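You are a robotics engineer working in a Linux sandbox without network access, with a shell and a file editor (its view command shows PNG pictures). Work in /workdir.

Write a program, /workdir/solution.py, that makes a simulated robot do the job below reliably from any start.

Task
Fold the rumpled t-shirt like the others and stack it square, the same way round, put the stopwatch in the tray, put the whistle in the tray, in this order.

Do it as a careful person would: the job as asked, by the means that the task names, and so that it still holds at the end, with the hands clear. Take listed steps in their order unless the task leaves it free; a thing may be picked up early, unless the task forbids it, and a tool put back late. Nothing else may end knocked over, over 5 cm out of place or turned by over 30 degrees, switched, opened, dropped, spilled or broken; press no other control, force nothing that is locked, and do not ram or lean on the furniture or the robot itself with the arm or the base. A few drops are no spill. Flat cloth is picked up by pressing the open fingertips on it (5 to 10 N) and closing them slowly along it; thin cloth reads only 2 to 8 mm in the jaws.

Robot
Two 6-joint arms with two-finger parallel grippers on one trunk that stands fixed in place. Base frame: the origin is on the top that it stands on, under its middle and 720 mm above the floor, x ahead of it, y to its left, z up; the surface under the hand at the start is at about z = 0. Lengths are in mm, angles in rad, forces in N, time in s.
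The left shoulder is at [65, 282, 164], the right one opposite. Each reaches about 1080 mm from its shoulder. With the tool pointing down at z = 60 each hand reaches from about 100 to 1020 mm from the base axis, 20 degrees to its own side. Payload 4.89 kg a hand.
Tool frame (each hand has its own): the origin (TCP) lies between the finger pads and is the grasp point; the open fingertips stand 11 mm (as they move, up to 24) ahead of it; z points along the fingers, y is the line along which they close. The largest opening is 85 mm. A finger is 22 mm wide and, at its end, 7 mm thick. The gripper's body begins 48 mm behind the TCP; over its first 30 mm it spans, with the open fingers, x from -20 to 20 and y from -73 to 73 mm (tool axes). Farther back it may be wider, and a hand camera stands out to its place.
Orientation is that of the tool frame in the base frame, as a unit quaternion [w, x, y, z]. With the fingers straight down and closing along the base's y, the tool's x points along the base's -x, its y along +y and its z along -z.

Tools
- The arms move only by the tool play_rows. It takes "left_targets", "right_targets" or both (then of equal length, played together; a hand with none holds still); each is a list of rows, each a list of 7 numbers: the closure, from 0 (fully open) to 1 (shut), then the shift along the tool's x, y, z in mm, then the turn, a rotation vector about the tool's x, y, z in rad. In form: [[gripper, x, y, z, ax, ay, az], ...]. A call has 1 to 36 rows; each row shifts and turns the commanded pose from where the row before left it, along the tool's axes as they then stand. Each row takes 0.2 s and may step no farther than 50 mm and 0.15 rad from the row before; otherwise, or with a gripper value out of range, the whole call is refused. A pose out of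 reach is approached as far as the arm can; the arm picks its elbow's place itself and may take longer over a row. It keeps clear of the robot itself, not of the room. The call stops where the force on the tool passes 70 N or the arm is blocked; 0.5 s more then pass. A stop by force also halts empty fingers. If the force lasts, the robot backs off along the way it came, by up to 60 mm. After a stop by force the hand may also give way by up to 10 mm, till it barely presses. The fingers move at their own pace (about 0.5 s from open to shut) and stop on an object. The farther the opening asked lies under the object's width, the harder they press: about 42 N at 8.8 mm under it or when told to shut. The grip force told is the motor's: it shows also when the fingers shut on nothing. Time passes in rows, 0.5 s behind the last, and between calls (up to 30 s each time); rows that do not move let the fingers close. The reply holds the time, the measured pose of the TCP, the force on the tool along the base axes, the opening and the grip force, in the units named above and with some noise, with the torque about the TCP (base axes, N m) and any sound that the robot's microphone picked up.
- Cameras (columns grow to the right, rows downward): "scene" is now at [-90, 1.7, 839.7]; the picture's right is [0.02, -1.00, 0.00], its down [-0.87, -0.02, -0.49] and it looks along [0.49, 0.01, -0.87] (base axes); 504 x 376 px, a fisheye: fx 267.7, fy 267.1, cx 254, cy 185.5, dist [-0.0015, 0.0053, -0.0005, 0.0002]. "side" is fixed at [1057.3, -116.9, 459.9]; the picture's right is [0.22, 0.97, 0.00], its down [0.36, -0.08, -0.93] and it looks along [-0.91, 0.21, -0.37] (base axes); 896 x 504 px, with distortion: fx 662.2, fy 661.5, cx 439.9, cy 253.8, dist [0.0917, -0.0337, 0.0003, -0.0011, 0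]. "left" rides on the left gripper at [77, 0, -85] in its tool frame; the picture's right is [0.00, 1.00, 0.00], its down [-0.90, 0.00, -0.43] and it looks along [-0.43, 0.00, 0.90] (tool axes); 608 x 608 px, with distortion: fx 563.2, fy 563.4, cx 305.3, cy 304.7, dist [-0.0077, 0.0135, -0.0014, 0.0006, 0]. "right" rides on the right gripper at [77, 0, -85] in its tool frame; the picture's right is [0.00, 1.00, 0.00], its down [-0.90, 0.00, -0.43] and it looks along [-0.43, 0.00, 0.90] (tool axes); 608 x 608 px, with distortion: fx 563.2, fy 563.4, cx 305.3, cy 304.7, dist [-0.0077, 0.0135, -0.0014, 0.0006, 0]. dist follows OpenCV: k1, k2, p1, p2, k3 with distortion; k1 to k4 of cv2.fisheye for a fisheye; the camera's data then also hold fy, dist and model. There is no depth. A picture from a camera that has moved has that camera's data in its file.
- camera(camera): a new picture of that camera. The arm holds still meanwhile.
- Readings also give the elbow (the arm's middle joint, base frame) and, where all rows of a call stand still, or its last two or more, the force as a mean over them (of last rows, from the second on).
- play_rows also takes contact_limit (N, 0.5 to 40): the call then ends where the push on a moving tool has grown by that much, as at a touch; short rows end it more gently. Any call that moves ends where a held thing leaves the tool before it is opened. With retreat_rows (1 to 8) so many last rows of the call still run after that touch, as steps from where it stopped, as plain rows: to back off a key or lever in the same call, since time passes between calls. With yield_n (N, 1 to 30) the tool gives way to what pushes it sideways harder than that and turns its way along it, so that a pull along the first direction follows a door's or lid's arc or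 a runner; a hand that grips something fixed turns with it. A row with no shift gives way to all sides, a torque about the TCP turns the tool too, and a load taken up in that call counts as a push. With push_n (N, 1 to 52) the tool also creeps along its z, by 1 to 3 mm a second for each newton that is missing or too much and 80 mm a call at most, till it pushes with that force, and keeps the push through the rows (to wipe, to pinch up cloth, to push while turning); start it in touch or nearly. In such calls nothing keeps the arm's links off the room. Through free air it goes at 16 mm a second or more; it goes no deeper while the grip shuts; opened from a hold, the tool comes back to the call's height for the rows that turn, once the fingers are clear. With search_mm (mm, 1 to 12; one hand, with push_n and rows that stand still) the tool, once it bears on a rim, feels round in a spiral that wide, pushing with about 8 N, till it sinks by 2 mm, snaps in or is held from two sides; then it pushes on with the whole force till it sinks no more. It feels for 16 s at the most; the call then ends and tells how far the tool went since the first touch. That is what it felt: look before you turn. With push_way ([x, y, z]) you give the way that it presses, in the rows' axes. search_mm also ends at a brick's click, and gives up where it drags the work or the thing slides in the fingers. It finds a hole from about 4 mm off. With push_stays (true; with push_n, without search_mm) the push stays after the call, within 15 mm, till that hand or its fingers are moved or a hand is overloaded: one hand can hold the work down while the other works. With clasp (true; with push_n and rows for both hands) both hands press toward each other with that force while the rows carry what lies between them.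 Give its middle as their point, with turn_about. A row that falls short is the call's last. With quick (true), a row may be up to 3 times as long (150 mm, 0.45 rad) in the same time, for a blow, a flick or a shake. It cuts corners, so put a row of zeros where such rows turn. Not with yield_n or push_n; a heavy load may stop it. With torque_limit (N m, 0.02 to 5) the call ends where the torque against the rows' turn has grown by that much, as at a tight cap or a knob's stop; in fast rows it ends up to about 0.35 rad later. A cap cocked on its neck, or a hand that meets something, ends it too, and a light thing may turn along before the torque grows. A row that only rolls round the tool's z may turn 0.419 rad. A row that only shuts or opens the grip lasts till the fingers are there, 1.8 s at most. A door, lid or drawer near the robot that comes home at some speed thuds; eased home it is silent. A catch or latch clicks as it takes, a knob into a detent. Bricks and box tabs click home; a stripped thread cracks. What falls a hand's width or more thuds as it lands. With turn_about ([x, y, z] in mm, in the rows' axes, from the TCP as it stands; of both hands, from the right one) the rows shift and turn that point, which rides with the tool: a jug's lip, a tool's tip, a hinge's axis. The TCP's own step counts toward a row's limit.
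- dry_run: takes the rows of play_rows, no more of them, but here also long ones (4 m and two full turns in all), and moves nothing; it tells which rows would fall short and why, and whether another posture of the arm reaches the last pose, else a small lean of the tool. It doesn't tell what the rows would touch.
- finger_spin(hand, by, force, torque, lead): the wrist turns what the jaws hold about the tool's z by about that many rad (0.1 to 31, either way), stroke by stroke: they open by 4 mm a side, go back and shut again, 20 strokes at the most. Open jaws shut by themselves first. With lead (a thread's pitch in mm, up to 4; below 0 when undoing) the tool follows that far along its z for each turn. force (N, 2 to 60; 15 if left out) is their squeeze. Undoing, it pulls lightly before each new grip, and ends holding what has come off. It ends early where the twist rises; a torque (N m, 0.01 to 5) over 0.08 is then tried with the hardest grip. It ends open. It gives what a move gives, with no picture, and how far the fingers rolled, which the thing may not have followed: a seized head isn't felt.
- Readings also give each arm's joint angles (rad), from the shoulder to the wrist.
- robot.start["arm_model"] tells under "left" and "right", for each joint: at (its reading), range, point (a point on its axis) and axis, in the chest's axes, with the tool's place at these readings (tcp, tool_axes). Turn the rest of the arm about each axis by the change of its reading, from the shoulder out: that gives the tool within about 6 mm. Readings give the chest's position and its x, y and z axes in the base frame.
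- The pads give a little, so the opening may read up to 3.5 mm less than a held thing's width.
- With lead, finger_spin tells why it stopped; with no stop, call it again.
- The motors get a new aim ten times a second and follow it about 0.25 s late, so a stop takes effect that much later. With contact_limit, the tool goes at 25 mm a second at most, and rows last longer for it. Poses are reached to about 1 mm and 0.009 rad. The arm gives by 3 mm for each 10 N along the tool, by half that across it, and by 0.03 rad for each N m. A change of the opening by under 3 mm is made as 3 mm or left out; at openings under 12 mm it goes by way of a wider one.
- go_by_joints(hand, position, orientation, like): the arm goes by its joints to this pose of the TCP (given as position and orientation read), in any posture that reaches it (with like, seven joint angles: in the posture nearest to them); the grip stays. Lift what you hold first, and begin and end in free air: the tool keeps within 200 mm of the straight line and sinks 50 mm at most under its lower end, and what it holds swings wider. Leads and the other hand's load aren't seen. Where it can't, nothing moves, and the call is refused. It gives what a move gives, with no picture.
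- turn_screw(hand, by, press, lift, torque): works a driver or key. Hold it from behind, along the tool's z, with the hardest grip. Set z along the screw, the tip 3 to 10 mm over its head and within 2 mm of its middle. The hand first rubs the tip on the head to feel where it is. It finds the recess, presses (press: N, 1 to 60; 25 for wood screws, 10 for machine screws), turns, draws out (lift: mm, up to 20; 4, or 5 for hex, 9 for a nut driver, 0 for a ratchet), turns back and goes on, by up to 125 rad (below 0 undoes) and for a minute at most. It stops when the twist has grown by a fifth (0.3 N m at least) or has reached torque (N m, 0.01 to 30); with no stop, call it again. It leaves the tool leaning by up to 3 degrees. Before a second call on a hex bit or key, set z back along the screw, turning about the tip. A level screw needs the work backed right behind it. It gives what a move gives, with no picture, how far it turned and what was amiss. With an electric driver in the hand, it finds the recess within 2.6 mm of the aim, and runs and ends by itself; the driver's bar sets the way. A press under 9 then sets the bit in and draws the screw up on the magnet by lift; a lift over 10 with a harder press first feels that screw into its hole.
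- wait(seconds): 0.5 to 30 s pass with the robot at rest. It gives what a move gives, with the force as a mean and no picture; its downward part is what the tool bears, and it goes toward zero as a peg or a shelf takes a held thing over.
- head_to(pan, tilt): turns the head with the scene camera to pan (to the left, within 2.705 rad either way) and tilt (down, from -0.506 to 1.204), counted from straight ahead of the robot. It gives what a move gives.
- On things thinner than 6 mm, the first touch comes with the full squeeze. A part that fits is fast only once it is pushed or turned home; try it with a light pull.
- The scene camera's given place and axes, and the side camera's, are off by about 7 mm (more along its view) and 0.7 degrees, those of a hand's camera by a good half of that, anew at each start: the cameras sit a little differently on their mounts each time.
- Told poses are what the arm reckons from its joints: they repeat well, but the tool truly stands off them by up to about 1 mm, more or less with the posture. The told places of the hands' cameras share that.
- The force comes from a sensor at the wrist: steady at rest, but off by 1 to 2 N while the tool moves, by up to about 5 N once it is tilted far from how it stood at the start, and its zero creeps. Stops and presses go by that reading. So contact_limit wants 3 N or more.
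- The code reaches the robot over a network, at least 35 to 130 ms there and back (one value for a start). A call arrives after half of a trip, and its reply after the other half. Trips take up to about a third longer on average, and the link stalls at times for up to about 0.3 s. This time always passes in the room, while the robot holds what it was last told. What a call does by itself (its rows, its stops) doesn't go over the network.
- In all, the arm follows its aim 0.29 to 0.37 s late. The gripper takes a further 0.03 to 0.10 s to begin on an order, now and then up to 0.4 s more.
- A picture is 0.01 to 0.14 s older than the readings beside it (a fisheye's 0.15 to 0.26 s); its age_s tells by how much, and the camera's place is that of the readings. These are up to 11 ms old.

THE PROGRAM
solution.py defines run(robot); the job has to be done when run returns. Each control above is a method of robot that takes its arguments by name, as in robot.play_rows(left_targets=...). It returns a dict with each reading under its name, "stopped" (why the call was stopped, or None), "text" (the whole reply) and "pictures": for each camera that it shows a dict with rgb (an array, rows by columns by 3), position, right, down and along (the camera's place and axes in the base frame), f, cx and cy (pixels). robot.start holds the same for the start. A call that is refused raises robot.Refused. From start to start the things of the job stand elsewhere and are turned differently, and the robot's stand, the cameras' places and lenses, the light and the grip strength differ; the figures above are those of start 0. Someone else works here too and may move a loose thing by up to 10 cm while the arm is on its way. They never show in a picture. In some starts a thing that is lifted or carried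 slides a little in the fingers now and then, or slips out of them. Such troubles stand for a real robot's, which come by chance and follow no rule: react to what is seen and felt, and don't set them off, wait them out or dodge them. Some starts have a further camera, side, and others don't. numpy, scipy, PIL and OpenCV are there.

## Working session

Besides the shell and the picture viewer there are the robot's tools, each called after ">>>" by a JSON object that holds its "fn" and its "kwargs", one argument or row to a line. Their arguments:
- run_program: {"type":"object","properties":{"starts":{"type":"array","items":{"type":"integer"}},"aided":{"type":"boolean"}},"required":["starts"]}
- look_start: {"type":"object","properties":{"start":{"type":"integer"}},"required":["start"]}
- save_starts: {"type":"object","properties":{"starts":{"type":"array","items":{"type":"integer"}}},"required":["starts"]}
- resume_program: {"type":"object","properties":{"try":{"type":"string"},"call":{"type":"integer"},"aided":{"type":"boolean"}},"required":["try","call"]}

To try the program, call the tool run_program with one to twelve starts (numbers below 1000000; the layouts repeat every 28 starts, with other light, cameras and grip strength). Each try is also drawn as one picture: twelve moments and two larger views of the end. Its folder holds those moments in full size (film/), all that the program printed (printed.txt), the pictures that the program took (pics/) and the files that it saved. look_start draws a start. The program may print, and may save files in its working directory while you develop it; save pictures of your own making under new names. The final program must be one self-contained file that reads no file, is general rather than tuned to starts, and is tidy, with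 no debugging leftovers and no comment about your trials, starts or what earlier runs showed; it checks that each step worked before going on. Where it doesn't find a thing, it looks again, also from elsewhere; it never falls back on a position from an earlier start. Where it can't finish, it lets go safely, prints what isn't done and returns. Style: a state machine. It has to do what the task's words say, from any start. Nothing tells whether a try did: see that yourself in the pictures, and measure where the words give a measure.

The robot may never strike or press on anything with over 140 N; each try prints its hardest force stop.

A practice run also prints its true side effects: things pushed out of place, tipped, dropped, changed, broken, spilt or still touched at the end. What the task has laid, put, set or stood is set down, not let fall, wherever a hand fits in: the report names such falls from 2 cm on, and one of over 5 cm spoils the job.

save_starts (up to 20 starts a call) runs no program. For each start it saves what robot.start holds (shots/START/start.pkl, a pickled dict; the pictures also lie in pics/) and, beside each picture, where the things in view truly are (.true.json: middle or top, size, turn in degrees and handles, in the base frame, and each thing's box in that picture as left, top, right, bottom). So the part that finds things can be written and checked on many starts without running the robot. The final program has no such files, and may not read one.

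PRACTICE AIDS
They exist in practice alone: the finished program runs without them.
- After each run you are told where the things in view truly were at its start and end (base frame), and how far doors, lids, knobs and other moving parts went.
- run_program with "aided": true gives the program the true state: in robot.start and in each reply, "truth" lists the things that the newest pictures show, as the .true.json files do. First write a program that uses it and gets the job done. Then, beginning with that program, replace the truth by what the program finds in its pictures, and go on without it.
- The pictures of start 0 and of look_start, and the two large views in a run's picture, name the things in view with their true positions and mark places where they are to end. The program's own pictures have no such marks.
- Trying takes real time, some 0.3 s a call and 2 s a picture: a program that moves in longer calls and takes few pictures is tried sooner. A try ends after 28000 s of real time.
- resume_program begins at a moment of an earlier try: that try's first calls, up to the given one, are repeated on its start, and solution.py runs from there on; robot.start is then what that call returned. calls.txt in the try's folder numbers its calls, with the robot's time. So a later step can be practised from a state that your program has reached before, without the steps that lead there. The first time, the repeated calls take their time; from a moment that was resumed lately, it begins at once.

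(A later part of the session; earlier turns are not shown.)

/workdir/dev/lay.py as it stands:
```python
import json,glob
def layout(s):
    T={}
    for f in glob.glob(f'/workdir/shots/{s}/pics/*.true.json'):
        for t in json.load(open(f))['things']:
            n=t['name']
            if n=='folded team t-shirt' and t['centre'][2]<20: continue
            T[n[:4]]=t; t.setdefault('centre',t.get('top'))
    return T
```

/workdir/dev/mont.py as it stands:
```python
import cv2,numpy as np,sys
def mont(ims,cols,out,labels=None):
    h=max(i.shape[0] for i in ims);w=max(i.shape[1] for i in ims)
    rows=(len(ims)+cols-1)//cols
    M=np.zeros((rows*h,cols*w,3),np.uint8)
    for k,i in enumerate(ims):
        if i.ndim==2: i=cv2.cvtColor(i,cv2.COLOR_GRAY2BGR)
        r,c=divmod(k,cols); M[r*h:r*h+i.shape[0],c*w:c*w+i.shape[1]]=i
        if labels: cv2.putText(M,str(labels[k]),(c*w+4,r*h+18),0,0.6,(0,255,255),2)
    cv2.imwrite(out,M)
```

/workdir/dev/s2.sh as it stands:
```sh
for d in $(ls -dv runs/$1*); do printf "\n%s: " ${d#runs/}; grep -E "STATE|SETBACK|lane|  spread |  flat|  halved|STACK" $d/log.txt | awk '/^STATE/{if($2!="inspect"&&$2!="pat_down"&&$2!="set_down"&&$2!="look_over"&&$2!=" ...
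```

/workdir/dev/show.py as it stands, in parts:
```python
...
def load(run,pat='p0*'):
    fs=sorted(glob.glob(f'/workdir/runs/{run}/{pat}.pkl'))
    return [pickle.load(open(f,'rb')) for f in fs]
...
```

```bash
cd /workdir && sh dev/s2.sh 038 && python3 dev/m.py 038; sed -n '/STATE look_over/,$p' runs/038_start257/log.txt | cut -c1-220 | head -120
```

```text
038_start252: lane -258 (0.21) hang_out@8 (0.73) spread@65 top (1.0) halve@99   halved [19, 8, 15, 6, 13] [256, 259, 258, 259, 256] turn 2 -0 stack@121 check_stack@166   STACK [-124, -111] [120, 105] logo [17, -6] -0 fill 0 pick_up@174 pick_up@201 !the whistle is no longer where it was! pick_up@216 
038_start253: lane -246 (0.21) hang_out@8 (0.7) spread@58 top (1.02) halve@92   halved [24, 7, 19, 6, 19] [257, 256, 258, 257, 257] turn -0 -0 stack@120 check_stack@170   STACK [-132, -108] [126, 108] logo [11, 4] -0 fill 0 pick_up@180 pick_up@212 
038_start254: lane 190 (0.21) hang_out@15 (0.71) spread@67 top (0.93) halve@98   halved [29, 3, 15, -0, 30] [270, 272, 272, 271, 269] turn 0 2 (0.56) hang_out@126   halved [66, 32, -10, -18, -29] [239, 242, 246, 251, 259] turn -34 -35 (0.61) spread@177 top !an arm fell short!   halved [65, 34, -10, -16, -27] [238, 243, 246, 251, 259] turn -34 -35 (0.61) spread@201 left (0.82) spread@241 top (0.85) spread@282 left (0.91) halve@323   halved [25, 5, 17, 3, 21] [258, 258, 260, 260, 258] turn 0 -0 stack@361 check_stack@420   STACK [-122, -112] [132, 104] logo [23, 0] -2 fill 0 pick_up@435 pick_up@463 
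038_start255: lane -190 (0.21) hang_out@11 (0.72) spread@65 top (1.02) halve@104   halved [27, 6, 17, 4, 19] [260, 261, 262, 261, 260] turn 0 0 stack@133 check_stack@185   STACK [-128, -105] [125, 106] logo [12, 0] 1 fill 0 pick_up@195 pick_up@231 
038_start257: lane -295 (0.21) hang_out@16 (0.71) spread@67 top (0.99) halve@103   halved [22, 7, 18, 6, 19] [255, 256, 257, 257, 256] turn -0 -1 stack@125 check_stack@171   STACK [-125, -107] [126, 108] logo [16, 2] 0 fill 0 pick_up@181 !stopped in row 1 (right hand): the held thing left! pick_up@219 pick_up@249 pick_up@277 !the tray is no longer where it was! pick_up@310 
038_start258: lane -297 (0.21) hang_out@8 (0.7) spread@58 top (1.0) halve@93   halved [21, 3, 15, 9, 17] [254, 256, 258, 256, 254] turn 2 1 stack@121 check_stack@172   STACK [-125, -112] [123, 102] logo [17, -6] -3 fill 0 pick_up@181 pick_up@211 
038_start259: lane -69 (0.21) hang_out@13 (0.71) spread@69 top (1.03) halve@100   halved [21, 8, 18, 6, 22] [260, 261, 261, 261, 259] turn 0 -0 stack@121 check_stack@165   STACK [-122, -108] [131, 110] logo [20, 8] 2 fill 0 pick_up@180 !the stopwatch is no longer where it was! pick_up@193 pick_up@219 !stopped in row 7 (left hand): the held thing left ! pick_up@237 
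038_start262: lane -285 (0.21) hang_out@8 (0.7) spread@57 top (0.96) halve@91   halved [22, 5, 16, 7, 14] [255, 256, 257, 256, 255] turn 0 0 stack@113 check_stack@163   STACK [-120, -109] [129, 108] logo [20, -7] -1 fill 0 pick_up@171 pick_up@204 
038_start263: lane -260 (0.2) hang_out@9 (0.69) spread@59 top (0.96) halve@99   halved [18, 7, 16, 7, 16] [255, 256, 257, 256, 255] turn 0 3 stack@127 check_stack@176   STACK [-120, -118] [130, 100] logo [21, -4] -4 fill 0 pick_up@185 pick_up@212 
038_start266: lane -224 (0.22) hang_out@11 (0.72) spread@74 top (1.03) halve@109   halved [21, 5, 17, 5, 19] [262, 262, 262, 262, 262] turn 0 2 stack@134 check_stack@184   STACK [-128, -114] [120, 100] logo [14, 0] -2 fill 0 pick_up@192 pick_up@216 
038_start268: lane 274 (0.21) hang_out@17   halved [69, 35, -6, -11, -24] [216, 215, 214, 215, 216] turn -31 -34 (0.53) spread@68 top (0.87) halve@95   halved [11, -6, 13, 12, 47] [272, 273, 272, 273, 272] turn 11 7 (0.56) hang_out@119   halved [70, 36, -6, -20, -35] [231, 229, 230, 230, 230] turn -37 -36 (0.56) spread@168 top (0.84) spread@195 top (0.84) spread@224 left (0.91) halve@265   halved [21, 8, 17, 11, 26] [254, 255, 256, 256, 255] turn 2 -0 stack@290 check_stack@351   STACK [-131, -118] [128, 97] logo [8, -17] 3 fill 0 pick_up@369 pick_up@395 !the whistle isn't well in the hand! pick_up@416 
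038_start270: lane -206 (0.21) hang_out@12 (0.71) spread@60 top (1.04) halve@95   halved [17, 9, 15, 5, 19] [258, 260, 260, 260, 258] turn -0 -0 stack@128 check_stack@178   STACK [-115, -99] [134, 114] logo [27, 1] 0 fill 0 pick_up@187 pick_up@212 
38_start252 ['1'] corners [[-123, -105], [-114, 107], [114, -102], [116, 99]] neck [-114, -6] hem [[-119, -43], [-115, 63]] mid [4, -2] z 80.0 est [-1, 0] -0.6 {}
38_start253 ['-1'] corners [[-113, -97], [-100, 103], [123, -104], [130, 92]] neck [-111, 2] hem [[-106, -45], [-85, 7]] mid [13, -2] z 73.0 est [2, -4] -1.0 {}
38_start254 ['-1'] corners [[-108, -101], [-97, 104], [125, -101], [124, 82]] neck [-111, 2] hem [[-109, -51], [-96, 6]] mid [11, -3] z 72.0 est [0, -1] -2.0 {}
38_start255 ['-1'] corners [[-102, -104], [-107, 101], [124, -103], [118, 91]] neck [-114, -5] hem [[-99, -37], [-102, 28]] mid [11, -1] z 72.0 est [2, 1] -0.9 {}
38_start257 ['-1'] corners [[-111, -100], [-109, 98], [122, -103], [121, 94]] neck [-113, -3] hem [[-106, -41], [-99, 25]] mid [10, 0] z 75.0 est [0, 1] 0.4 {}
38_start258 ['1'] corners [[-117, -107], [-115, 102], [119, -97], [126, 95]] neck [-109, 0] hem [[-110, -42], [-83, 54]] mid [9, -4] z 71.0 est [0, -3] -0.4 {}
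38_start259 ['-1'] corners [[-114, -104], [-115, 99], [120, -102], [114, 93]] neck [-115, -2] hem [[-111, -56], [-102, 17]] mid [7, -3] z 69.0 est [-1, -2] 0.2 {}
38_start262 ['1'] corners [[-107, -105], [-116, 97], [122, -100], [124, 92]] neck [-110, -7] hem [[-97, -22], [-111, 41]] mid [11, -1] z 71.0 est [0, -2] -1.1 {}
38_start263 ['-1'] corners [[-112, -99], [-108, 99], [120, -106], [126, 102]] neck [-110, 8] hem [[-106, -44], [-93, 21]] mid [13, -1] z 76.0 est [1, 4] 0.0 {}
38_start266 ['-1'] corners [[-105, -105], [-113, 97], [125, -96], [122, 94]] neck [-111, 5] hem [[-104, -44], [-103, 22]] mid [11, -2] z 72.0 est [4, 1] 1.0 {}
38_start268 ['-1'] corners [[-110, -103], [-102, 105], [118, -111], [97, 101]] neck [-117, -18] hem [[-107, -59], [-46, 37]] mid [11, -6] z 80.0 est [2, 1] -2.5 {}
38_start270 ['1'] corners [[-105, -95], [-109, 105], [133, -90], [131, 104]] neck [-102, 0] hem [[-98, -19], [-102, 40]] mid [17, 9] z 69.0 est [8, 6] -0.9 {}
STATE look_over 173.8
  picture 22 scene
  rows 10 t 177.4 | l [538.0, 381.0, 258.0] [0.6, -0.2, -0.7] 85.2 | r [274.0, 229.0, 252.0] [-0.2, 1.0, -0.9] 85.2
  picture 23 right
  found tray [208.5, 265.0] 180.0 159.0 116.0
  inside
  picture 24 scene
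  rows 11 t 181.5 | l [258.0, 85.0, 131.0] [-0.4, 0.4, -0.3] 85.2 | r [382.0, -65.0, 257.0] [0.4, -1.0, 0.1] 85.2
  picture 25 left
  found stopwatch [249.85, 49.94] 14.53 62.2 47.25
STATE pick_up 181.5
  move 3.05 ('right', 0, 0) Grip(angle=90, width=46, least=38, dislike=0) [238.5, 265.0, 28.76]
  rows 28 t 190.3 | l [513.0, 264.0, 258.0] [0.2, 0.4, -1.3] 85.2 | r [250.0, 51.0, 154.0] [0.6, -0.6, 0.0] 85.2
  picture 26 right
  seen [247.44, 47.73] 14.74 62.38 46.4 [[248.0, 47.0, 10.0, 105.0]]
  rows 2 t 191.7 | l [513.0, 264.0, 258.0] [0.2, -0.1, -0.9] 85.2 | r [248.0, 49.0, 75.0] [0.8, -0.2, 0.1] 85.2
  picture 27 right
  seen [247.07, 48.53] 14.83 65.74 46.66 [[248.0, 47.0, 10.0, 105.0]]
  rows 2 t 193.1 | r [247.0, 49.0, 54.0] [0.2, -0.6, 0.5] 70.1
  rows 1 t 195.0 | r [247.0, 49.0, 24.0] [-0.1, -0.6, 0.2] 70.1
  rows 2 t 197.2 | r [247.0, 49.0, 24.0] [-0.1, -0.7, 0.5] 45.9
STATE set_down 197.2
  rows 10 t 200.0 | r [239.0, 266.0, 69.0] [1.6, -1.3, 3.0] 45.9
  picture 28 right
  tray mismatch 0.12
  rows 1 t 201.1 | r [240.0, 266.0, 58.0] [0.6, -0.2, 0.1] 0.0
  TROUBLE stopped in row 1 (right hand): the held thing left the tool; the commanded pose is now the measured one
SETBACK stopped in row 1 (right hand): the held thing left the tool; the commanded pose is now the measured one
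  rows 6 t 203.1 | r [240.0, 266.0, 158.0] [0.7, -0.9, -0.3] 20.1
STATE look_over 203.1
  rows 7 t 205.5 | l [318.0, 201.0, 482.0] [0.3, 0.1, 0.0] 85.2 | r [180.0, 249.0, 261.0] [1.7, -1.2, 0.9] 85.2
  picture 29 right
  found tray [203.0, 298.5] 9.46 160.63 116.24
  inside [46.75, -27.29]
  picture 30 scene
  rows 19 t 211.0 | l [537.0, 381.0, 258.0] [1.1, -0.2, -0.3] 85.2 | r [538.0, -380.0, 258.0] [-0.1, -0.6, -0.1] 84.9
  picture 31 scene
  rows 7 t 213.6 | l [352.0, 497.0, 478.0] [0.1, 0.9, -0.3] 85.2 | r [538.0, -380.0, 258.0] [0.5, -0.1, -0.2] 84.9
  picture 32 left
  rows 8 t 216.5 | l [329.0, 214.0, 477.0] [-0.4, 1.0, 0.3] 85.2 | r [538.0, -380.0, 258.0] [0.3, -0.2, -0.1] 84.9
  picture 33 left
  rows 9 t 219.6 | l [243.0, 373.0, 162.0] [0.8, 0.5, -1.1] 85.2 | r [538.0, -380.0, 258.0] [0.4, -0.3, 0.2] 84.9
  picture 34 left
  found whistle [200.86, 382.19] 179.6 47.75 23.89
STATE pick_up 219.6
  move 19.94 ('left', 0, -48) Grip(angle=100, width=22, least=3, dislike=0) [176.36, 275.88, 29.83]
  rows 4 t 223.7 | l [313.0, 402.0, 113.0] [1.0, 0.2, -0.5] 85.2 | r [538.0, -380.0, 258.0] [0.4, -0.4, 0.0] 84.9
  picture 35 left
  seen [198.74, 380.01] 179.24 55.0 23.0 [[189.0, 383.0, 9.0, 165.0]]
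  rows 3 t 225.3 | l [252.0, 390.0, 60.0] [0.3, 0.3, -1.6] 85.2 | r [538.0, -380.0, 258.0] [0.4, -0.5, 0.2] 84.9
  picture 36 left
  seen [199.86, 380.19] 179.94 52.0 23.0 [[189.0, 383.0, 9.0, 165.0]]
  rows 2 t 227.4 | l [239.0, 388.0, 47.0] [0.5, 0.1, -1.3] 45.9
  rows 1 t 229.3 | l [217.0, 384.0, 27.0] [0.6, 0.0, -1.2] 45.9
  rows 2 t 235.5 | l [217.0, 384.0, 28.0] [1.2, 0.0, 4.1] 24.5
STATE set_down 235.5
  rows 15 t 239.2 | l [180.0, 272.0, 72.0] [15.9, -14.7, -1.9] 25.1
  picture 37 left
  tray mismatch 0.18
  rows 1 t 241.6 | l [178.0, 272.0, 43.0] [2.3, -4.9, -5.2] 25.7
  TROUBLE stopped in row 1 (left hand): the force on the tool changed by as much as was asked; the commanded pose now lies on the row's line, as far along as the tool got
  touched True 13.17
  rows 6 t 243.8 | l [179.0, 273.0, 153.0] [2.1, -1.1, -2.9] 38.4
STATE look_over 243.8
  rows 4 t 245.6 | l [221.0, 270.0, 211.0] [1.0, -0.5, -1.7] 85.2 | r [538.0, -380.0, 258.0] [0.4, -0.4, 0.1] 84.9
  picture 38 left
  rows 3 t 247.5 | l [136.0, 225.0, 210.0] [1.1, -0.9, -1.6] 85.2 | r [538.0, -380.0, 258.0] [0.3, -0.4, -0.2] 84.9
  picture 39 left
  found tray [118.59, 251.85] 107.2 159.65 116.0
  inside [39.25, 9.32]
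  rows 3 t 249.8 | l [193.0, 249.0, 130.0] [1.1, -0.9, -1.5] 85.2 | r [538.0, -380.0, 258.0] [0.7, -0.3, -0.3] 84.9
  picture 40 left
  found whistle [182.58, 286.49] 117.42 47.46 23.31
STATE pick_up 249.8
  move 4.24 ('left', 0, -24) Grip(angle=80, width=22, least=3, dislike=0) [147.29, 206.5, 32.71]
  rows 2 t 253.4 | l [202.0, 227.0, 148.0] [1.7, -0.6, -0.8] 85.2 | r [538.0, -380.0, 258.0] [0.2, -0.3, -0.1] 84.9
  picture 41 left
  seen [181.87, 287.2] 117.7 47.46 23.02 [[178.0, 299.0, 9.0, 103.0]]
  rows 2 t 254.9 | l [192.0, 260.0, 75.0] [1.7, 0.0, -1.6] 85.2 | r [538.0, -380.0, 258.0] [0.6, -0.4, -0.1] 84.9
  picture 42 left
  seen [181.96, 285.11] 116.81 48.58 23.8 [[178.0, 299.0, 9.0, 103.0]]
  rows 2 t 256.3 | l [189.0, 266.0, 57.0] [1.2, -0.6, -1.2] 46.5
  rows 1 t 258.2 | l [185.0, 277.0, 29.0] [1.0, -1.2, -1.9] 46.5
  rows 2 t 264.4 | l [185.0, 277.0, 30.0] [1.2, -0.9, 0.0] 24.8
STATE set_down 264.4
  rows 5 t 266.2 | l [148.0, 208.0, 73.0] [1.5, -0.7, -2.3] 24.8
  picture 43 left
  tray mismatch 0.33
  rows 1 t 268.9 | l [147.0, 209.0, 30.0] [2.1, -0.1, -1.6] 24.8
  touched False -3.0
  rows 6 t 271.0 | l [147.0, 207.0, 140.0] [1.0, 0.2, -1.7] 37.5
STATE look_over 271.0
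  rows 2 t 273.1 | l [136.0, 224.0, 211.0] [1.6, -0.5, -1.2] 85.2 | r [538.0, -380.0, 258.0] [0.3, 0.0, 0.0] 84.9
  picture 44 left
  rows 2 t 274.9 | l [102.0, 157.0, 211.0] [1.4, -1.1, -1.1] 85.2 | r [538.0, -380.0, 258.0] [0.6, -0.2, 0.0] 84.9
  picture 45 left
  found tray [85.91, 184.93] 107.15 158.51 112.31
  inside [39.66, 9.28]
  rows 3 t 277.0 | l [164.0, 179.0, 129.0] [1.1, -0.2, -0.9] 85.2 | r [538.0, -380.0, 258.0] [0.6, 0.0, -0.3] 84.9
  picture 46 left
  found whistle [147.52, 219.03] 119.87 48.43 23.14
STATE pick_up 277.0
  move 3.13 ('left', 0, -12) Grip(angle=80, width=22, least=3, dislike=0) [86.39, 135.88, 32.47]
  rows 3 t 280.9 | l [159.0, 189.0, 155.0] [1.2, -1.0, -1.6] 85.2 | r [538.0, -380.0, 258.0] [0.4, -0.1, 0.0] 84.9
  picture 47 left
  seen [147.32, 218.36] 120.23 47.29 22.84 [[143.0, 231.0, 9.0, 106.0]]
  rows 2 t 282.3 | l [153.0, 205.0, 78.0] [0.6, -1.0, -0.9] 85.2 | r [538.0, -380.0, 258.0] [0.4, -0.3, -0.1] 84.9
  picture 48 left
  seen [147.91, 216.64] 120.4 49.07 23.45 [[143.0, 231.0, 9.0, 106.0]]
  rows 2 t 283.7 | l [152.0, 208.0, 58.0] [1.0, -0.1, -0.7] 46.5
  rows 1 t 285.6 | l [150.0, 214.0, 29.0] [1.1, -0.7, -0.7] 45.9
  rows 2 t 291.9 | l [150.0, 214.0, 30.0] [0.6, -0.8, 2.1] 24.8
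STATE set_down 291.9
  rows 6 t 293.8 | l [89.0, 142.0, 72.0] [13.0, 18.0, -1.5] 12.1
  picture 49 left
  tray mismatch 0.51
SETBACK the tray is no longer where it was
  rows 9 t 296.6 | l [152.0, 207.0, 72.0] [0.6, -1.2, -1.0] 2.8
  rows 1 t 299.2 | l [150.0, 215.0, 35.0] [0.5, -0.4, 1.5] 2.8
  TROUBLE stopped in row 1 (left hand): the force on the tool changed by as much as was asked; the commanded pose now lies on the row's line, as far along as the tool got
```

View /workdir/runs/038_start257/film.png

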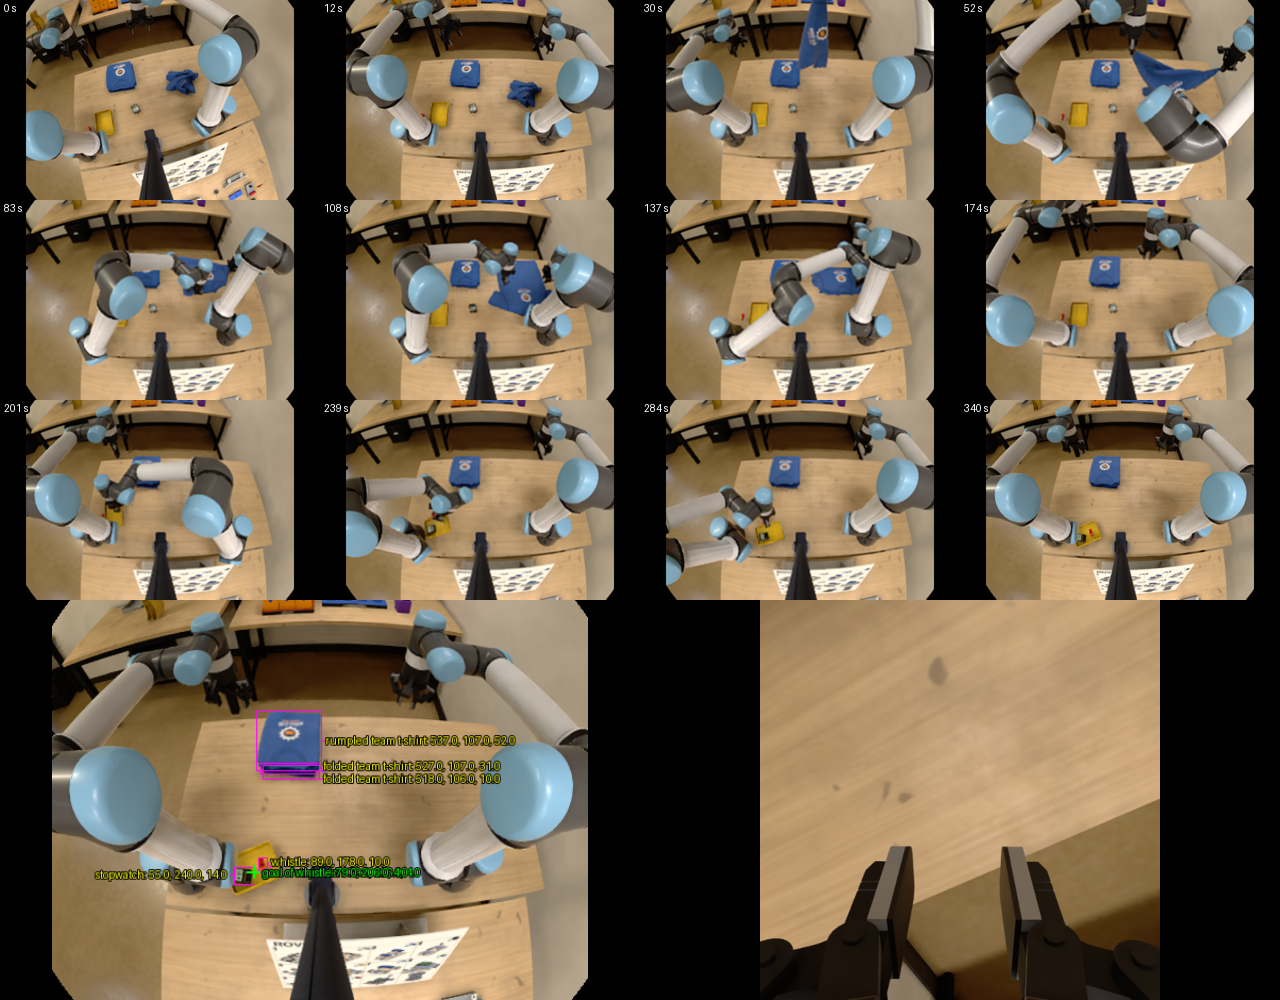

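```bash
cd /workdir && cat dev/v.py | head -30; python3 - <<'E'
import pickle,glob,cv2,numpy as np
ims=[]
for n in (27,28,29,36,37,39,42,43,45,48,49,50):
    f=glob.glob(f'runs/038_start257/p{n:03d}_*')[0]
    P=pickle.load(open(f,'rb'))
    im=cv2.resize(P['vars']['rgb'][...,::-1],(400,400)).copy()
    cv2.putText(im,str(n),(5,20),0,0.7,(0,0,255),2); ims.append(im)
    print(n,[(t['name'],t.get('centre',t.get('top')),t.get('yaw'),t.get('tilt'),t.get('foot_top_z')) for t in P['truth'] if t['name'] in('whistle','stopwatch','match tray','tray')])
cv2.imwrite('v/a.png',np.vstack([np.hstack(ims[i:i+4]) for i in (0,4,8)]))
E
grep -h -B1 "STATE set_down" runs/038*/log.txt | grep rows | awk '{print $NF}' | tr '\n' ' '
```

```text
"""v.py RUNPREFIX PATTERN [H] [starts]: montage of dev pictures, one row a start (wrapped)"""
import sys,glob,os,pickle,cv2,numpy as np
sys.path.insert(0,'/workdir/dev')
from mont import mont
run,pat=sys.argv[1:3]; H=int(sys.argv[3]) if len(sys.argv)>3 else 300
only=sys.argv[4].split(',') if len(sys.argv)>4 else None
ims=[]
for d in sorted(glob.glob(f'/workdir/runs/{run}*'),key=lambda x:(x[:17],int(x.split('start')[1]))):
    st=d.split('start')[1]
    if only and st not in only: continue
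    fs=sorted({f for p in pat.split(',') for f in glob.glob(d+'/'+p)},key=lambda f:os.path.basename(f)[1:])
    for f in fs:
        if f.endswith('pkl'):
            im=pickle.load(open(f,'rb'))['vars']['rgb'][...,::-1]
            if im.shape[1]>800: im=im[:,int(os.environ.get('X0',0)):int(os.environ.get('X1',700))]
            im=np.clip(im*(125/max(60,im.mean()*1.15)),0,255).astype(np.uint8)
        else: im=cv2.imread(f)
        im=np.ascontiguousarray(cv2.resize(im,(int(im.shape[1]*H/im.shape[0]),H),interpolation=cv2.INTER_AREA))
        cv2.putText(im,st+' '+os.path.basename(f)[1:-4][:14],(3,13),0,0.45,(0,255,255),1); ims.append(im)
rows=[[]]
for im in ims:
    if sum(i.shape[1] for i in rows[-1])+im.shape[1]>int(os.environ.get('W',1800)): rows.append([])
    rows[-1].append(im)
mont([np.hstack(x) for x in rows],1,'/workdir/v/a.png'); print(len(ims))
27 [('stopwatch', [248.0, 47.0, 10.0], 105.0, 0, [0.0, 20.0]), ('match tray', [208.0, 265.0, 4.0], 180.0, None, None), ('whistle', [189.0, 383.0, 9.0], 165.0, 0, [0.0, 18.0]), ('tray', [208.0, 265.0, 15.0], 180.0, 0, [0.0, 30.0])]
28 [('stopwatch', [240.0, 266.0, 41.0], 90.0, 3, [29.0, 53.0]), ('match tray', [203.0, 299.0, 4.0], -171.0, None, None), ('whistle', [189.0, 383.0, 9.0], 165.0, 0, [0.0, 18.0]), ('tray', [203.0, 299.0, 15.0], -171.0, 0, [0.0, 30.0])]
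29 [('stopwatch', [249.0, 283.0, 14.0], 95.0, 0, [4.0, 24.0]), ('match tray', [204.0, 299.0, 4.0], -171.0, None, None), ('whistle', [189.0, 383.0, 9.0], 165.0, 0, [0.0, 18.0]), ('tray', [204.0, 299.0, 15.0], -171.0, 0, [0.0, 30.0])]
36 [('stopwatch', [249.0, 283.0, 14.0], 95.0, 0, [4.0, 24.0]), ('match tray', [204.0, 299.0, 4.0], -171.0, None, None), ('whistle', [189.0, 383.0, 9.0], 165.0, 0, [0.0, 18.0]), ('tray', [204.0, 299.0, 15.0], -171.0, 0, [0.0, 30.0])]
37 [('stopwatch', [96.0, 294.0, 50.0], 16.0, 17, [30.0, 70.0]), ('match tray', [118.0, 252.0, 52.0], 107.0, None, None), ('whistle', [177.0, 296.0, 54.0], 105.0, 3, [44.0, 64.0]), ('tray', [118.0, 255.0, 63.0], 107.0, 17, [22.0, 103.0])]
39 [('stopwatch', [97.0, 289.0, 14.0], 16.0, 0, [4.0, 24.0]), ('match tray', [117.0, 253.0, 4.0], 107.0, None, None), ('whistle', [178.0, 299.0, 9.0], 103.0, 1, [0.0, 18.0]), ('tray', [117.0, 253.0, 15.0], 107.0, 0, [0.0, 30.0])]
42 [('stopwatch', [97.0, 289.0, 14.0], 16.0, 0, [4.0, 24.0]), ('match tray', [117.0, 253.0, 4.0], 107.0, None, None), ('whistle', [178.0, 299.0, 9.0], 103.0, 1, [0.0, 18.0]), ('tray', [117.0, 253.0, 15.0], 107.0, 0, [0.0, 30.0])]
43 [('stopwatch', [64.0, 222.0, 56.0], 16.0, 0, [46.0, 66.0]), ('match tray', [85.0, 186.0, 46.0], 107.0, None, None), ('whistle', [143.0, 231.0, 51.0], 106.0, 1, [42.0, 61.0]), ('tray', [85.0, 186.0, 57.0], 107.0, 0, [42.0, 72.0])]
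45 [('stopwatch', [64.0, 223.0, 14.0], 16.0, 0, [4.0, 24.0]), ('match tray', [84.0, 186.0, 4.0], 107.0, None, None), ('whistle', [143.0, 231.0, 9.0], 106.0, 0, [0.0, 18.0]), ('tray', [84.0, 186.0, 15.0], 107.0, 0, [0.0, 30.0])]
48 [('stopwatch', [64.0, 223.0, 14.0], 16.0, 0, [4.0, 24.0]), ('match tray', [84.0, 186.0, 4.0], 107.0, None, None), ('whistle', [143.0, 231.0, 9.0], 106.0, 0, [0.0, 18.0]), ('tray', [84.0, 186.0, 15.0], 107.0, 0, [0.0, 30.0])]
49 [('stopwatch', [-6.0, 144.0, 37.0], 45.0, 9, [22.0, 53.0]), ('match tray', [38.0, 123.0, 34.0], 128.0, None, None), ('whistle', [119.0, 308.0, 6.0], 10.0, 90, [-14.0, 26.0]), ('tray', [36.0, 123.0, 45.0], 128.0, 9, [16.0, 73.0])]
50 [('stopwatch', [70.0, 248.0, 14.0], -10.0, 0, [4.0, 24.0]), ('match tray', [91.0, 212.0, 4.0], 110.0, None, None), ('whistle', [117.0, 315.0, 6.0], 12.0, 91, [-14.0, 26.0]), ('tray', [91.0, 212.0, 15.0], 110.0, 0, [0.0, 30.0])]
45.9 21.6 46.0 21.6 45.9 21.6 45.9 21.8 45.9 24.5 24.8 24.8 18.0 46.1 21.6 46.0 22.0 21.7 46.1 21.6 46.1 21.6 45.9 21.6 46.0 21.6 45.9 21.6 
```

View /workdir/v/a.png

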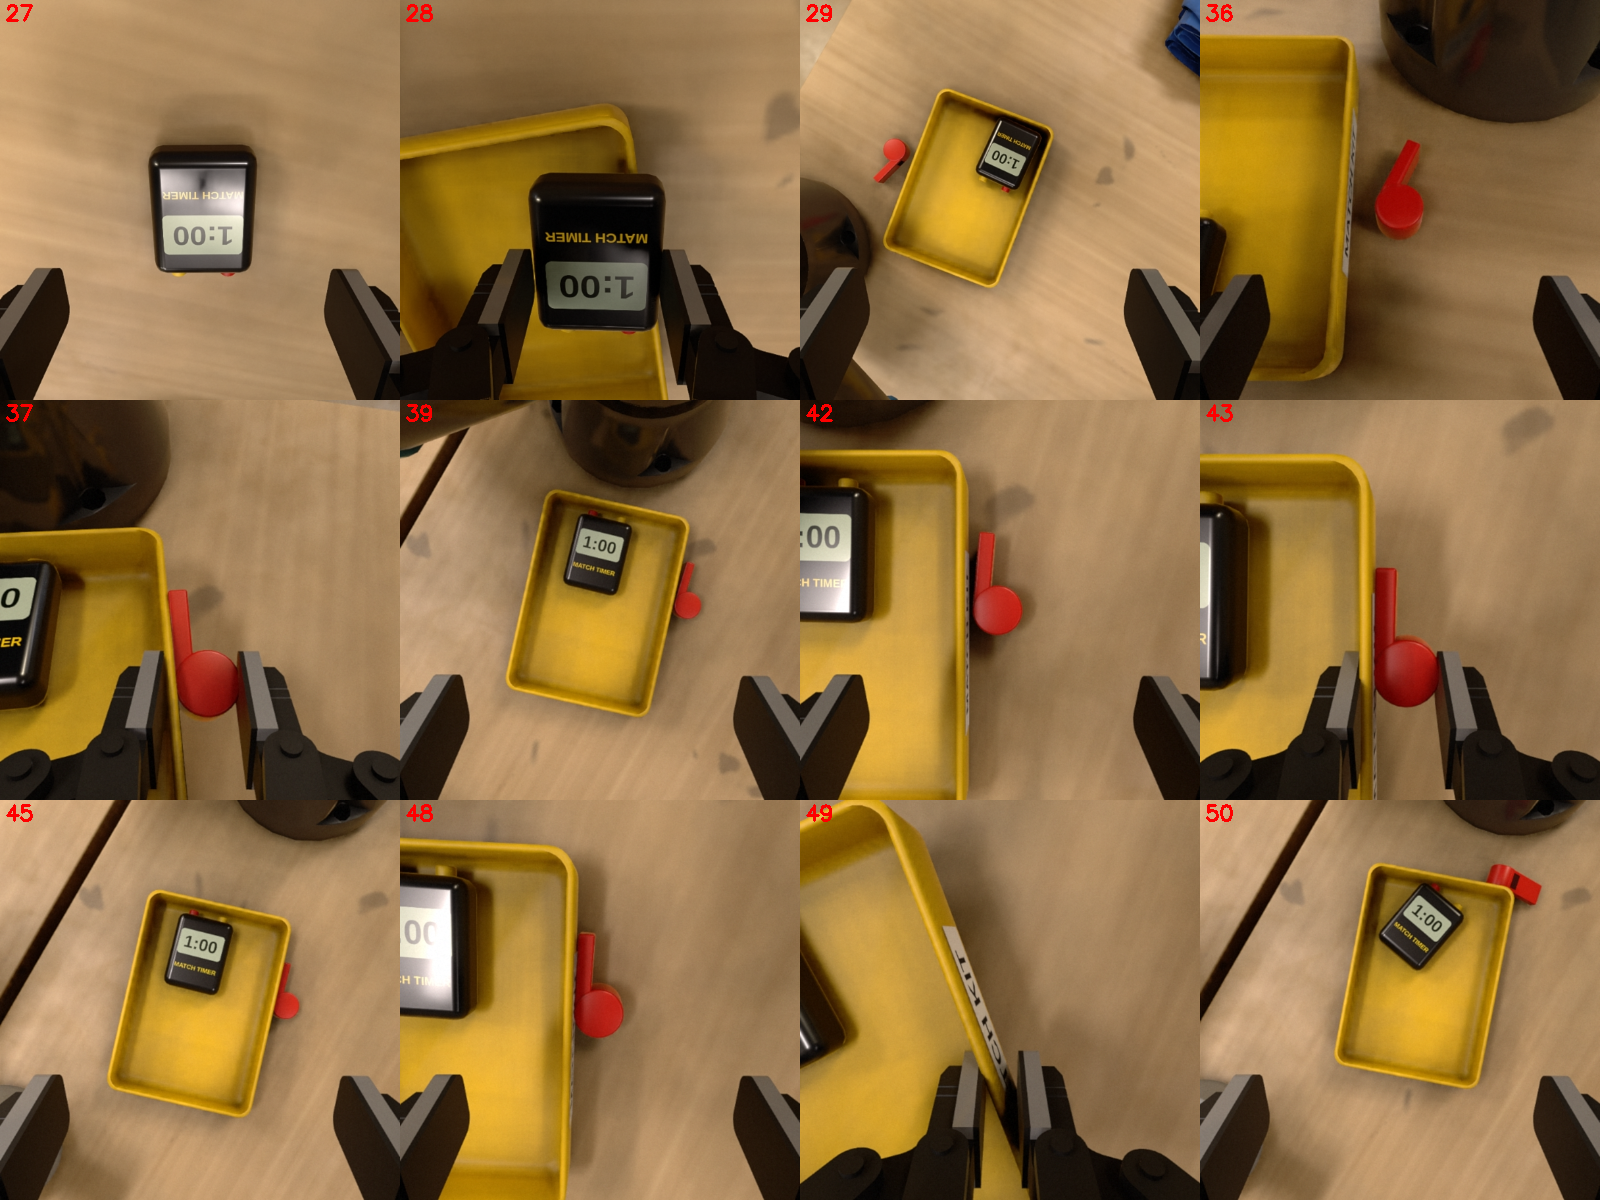

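```bash
cd /workdir && grep -h -B1 "STATE set_down" runs/0[23]*/log.txt | grep rows | awk '{printf "%.0f\n", $NF}' | sort -n | uniq -c | tr '\n' ';'; echo; grep -h "tray mismatch" runs/03*/log.txt | awk '{print $NF}' | sort -n | uniq -c | tr '\n' ';'; echo; grep -h "touched" runs/03*/log.txt | awk '{printf "%s %.0f\n",$2,$3}' | sort | uniq -c | tr '\n' ';'; echo; grep -B12 -A3 "isn't well in the hand" runs/038_start268/log.txt | cut -c1-200; python3 dev/v.py 038 'd0*,p*halve_s*' 300 254,268
```

```text
      1 18;      3 21;     89 22;      1 24;      2 25;     95 46;
    140 0.0;      4 0.01;      5 0.02;      5 0.03;      1 0.04;      1 0.05;      1 0.09;      1 0.12;      1 0.18;      1 0.22;      1 0.33;      1 0.51;
      2 False -3;     33 True -0;     37 True -1;     12 True -2;     29 True 0;     25 True 1;      1 True 12;      1 True 13;     11 True 2;      2 True 3;      2 True 4;      2 True 5;      2 True 6;
  found whistle [427.47, -166.59] -100.57 47.0 22.0
STATE pick_up 395.4
  move 3.57 ('right', 0, 0) Grip(angle=80, width=22, least=3, dislike=0) [331.79, -309.12, 31.13]
  rows 6 t 401.9 | l [462.0, 155.0, 261.0] [-0.5, 0.0, 0.6] 85.1 | r [428.0, -167.0, 157.0] [0.1, -0.1, -0.3] 85.1
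  picture 43 right
  seen [427.22, -163.03] -102.09 48.0 23.0 [[419.0, -178.0, 9.0, -115.0]]
  rows 2 t 403.3 | l [462.0, 155.0, 261.0] [-0.3, 0.2, 0.5] 85.1 | r [427.0, -163.0, 77.0] [-0.3, 0.8, -0.2] 85.1
  picture 44 right
  seen [427.99, -162.92] -102.55 50.82 23.35 [[419.0, -178.0, 9.0, -115.0]]
  rows 2 t 404.7 | r [428.0, -163.0, 57.0] [-0.3, 0.4, 0.1] 46.0
  rows 1 t 406.6 | r [428.0, -163.0, 27.0] [-0.4, 1.0, 0.6] 46.0
  rows 2 t 408.1 | r [428.0, -163.0, 27.0] [-0.5, 1.2, 0.9] 0.0
SETBACK the whistle isn't well in the hand
  rows 6 t 410.1 | r [427.0, -163.0, 127.0] [0.3, 0.4, 0.0] 20.0
STATE look_over 410.1
  rows 4 t 411.9 | l [462.0, 155.0, 261.0] [-0.3, 0.2, 0.5] 85.1 | r [388.0, -301.0, 210.0] [-0.6, -0.5, 0.6] 85.1
23
```

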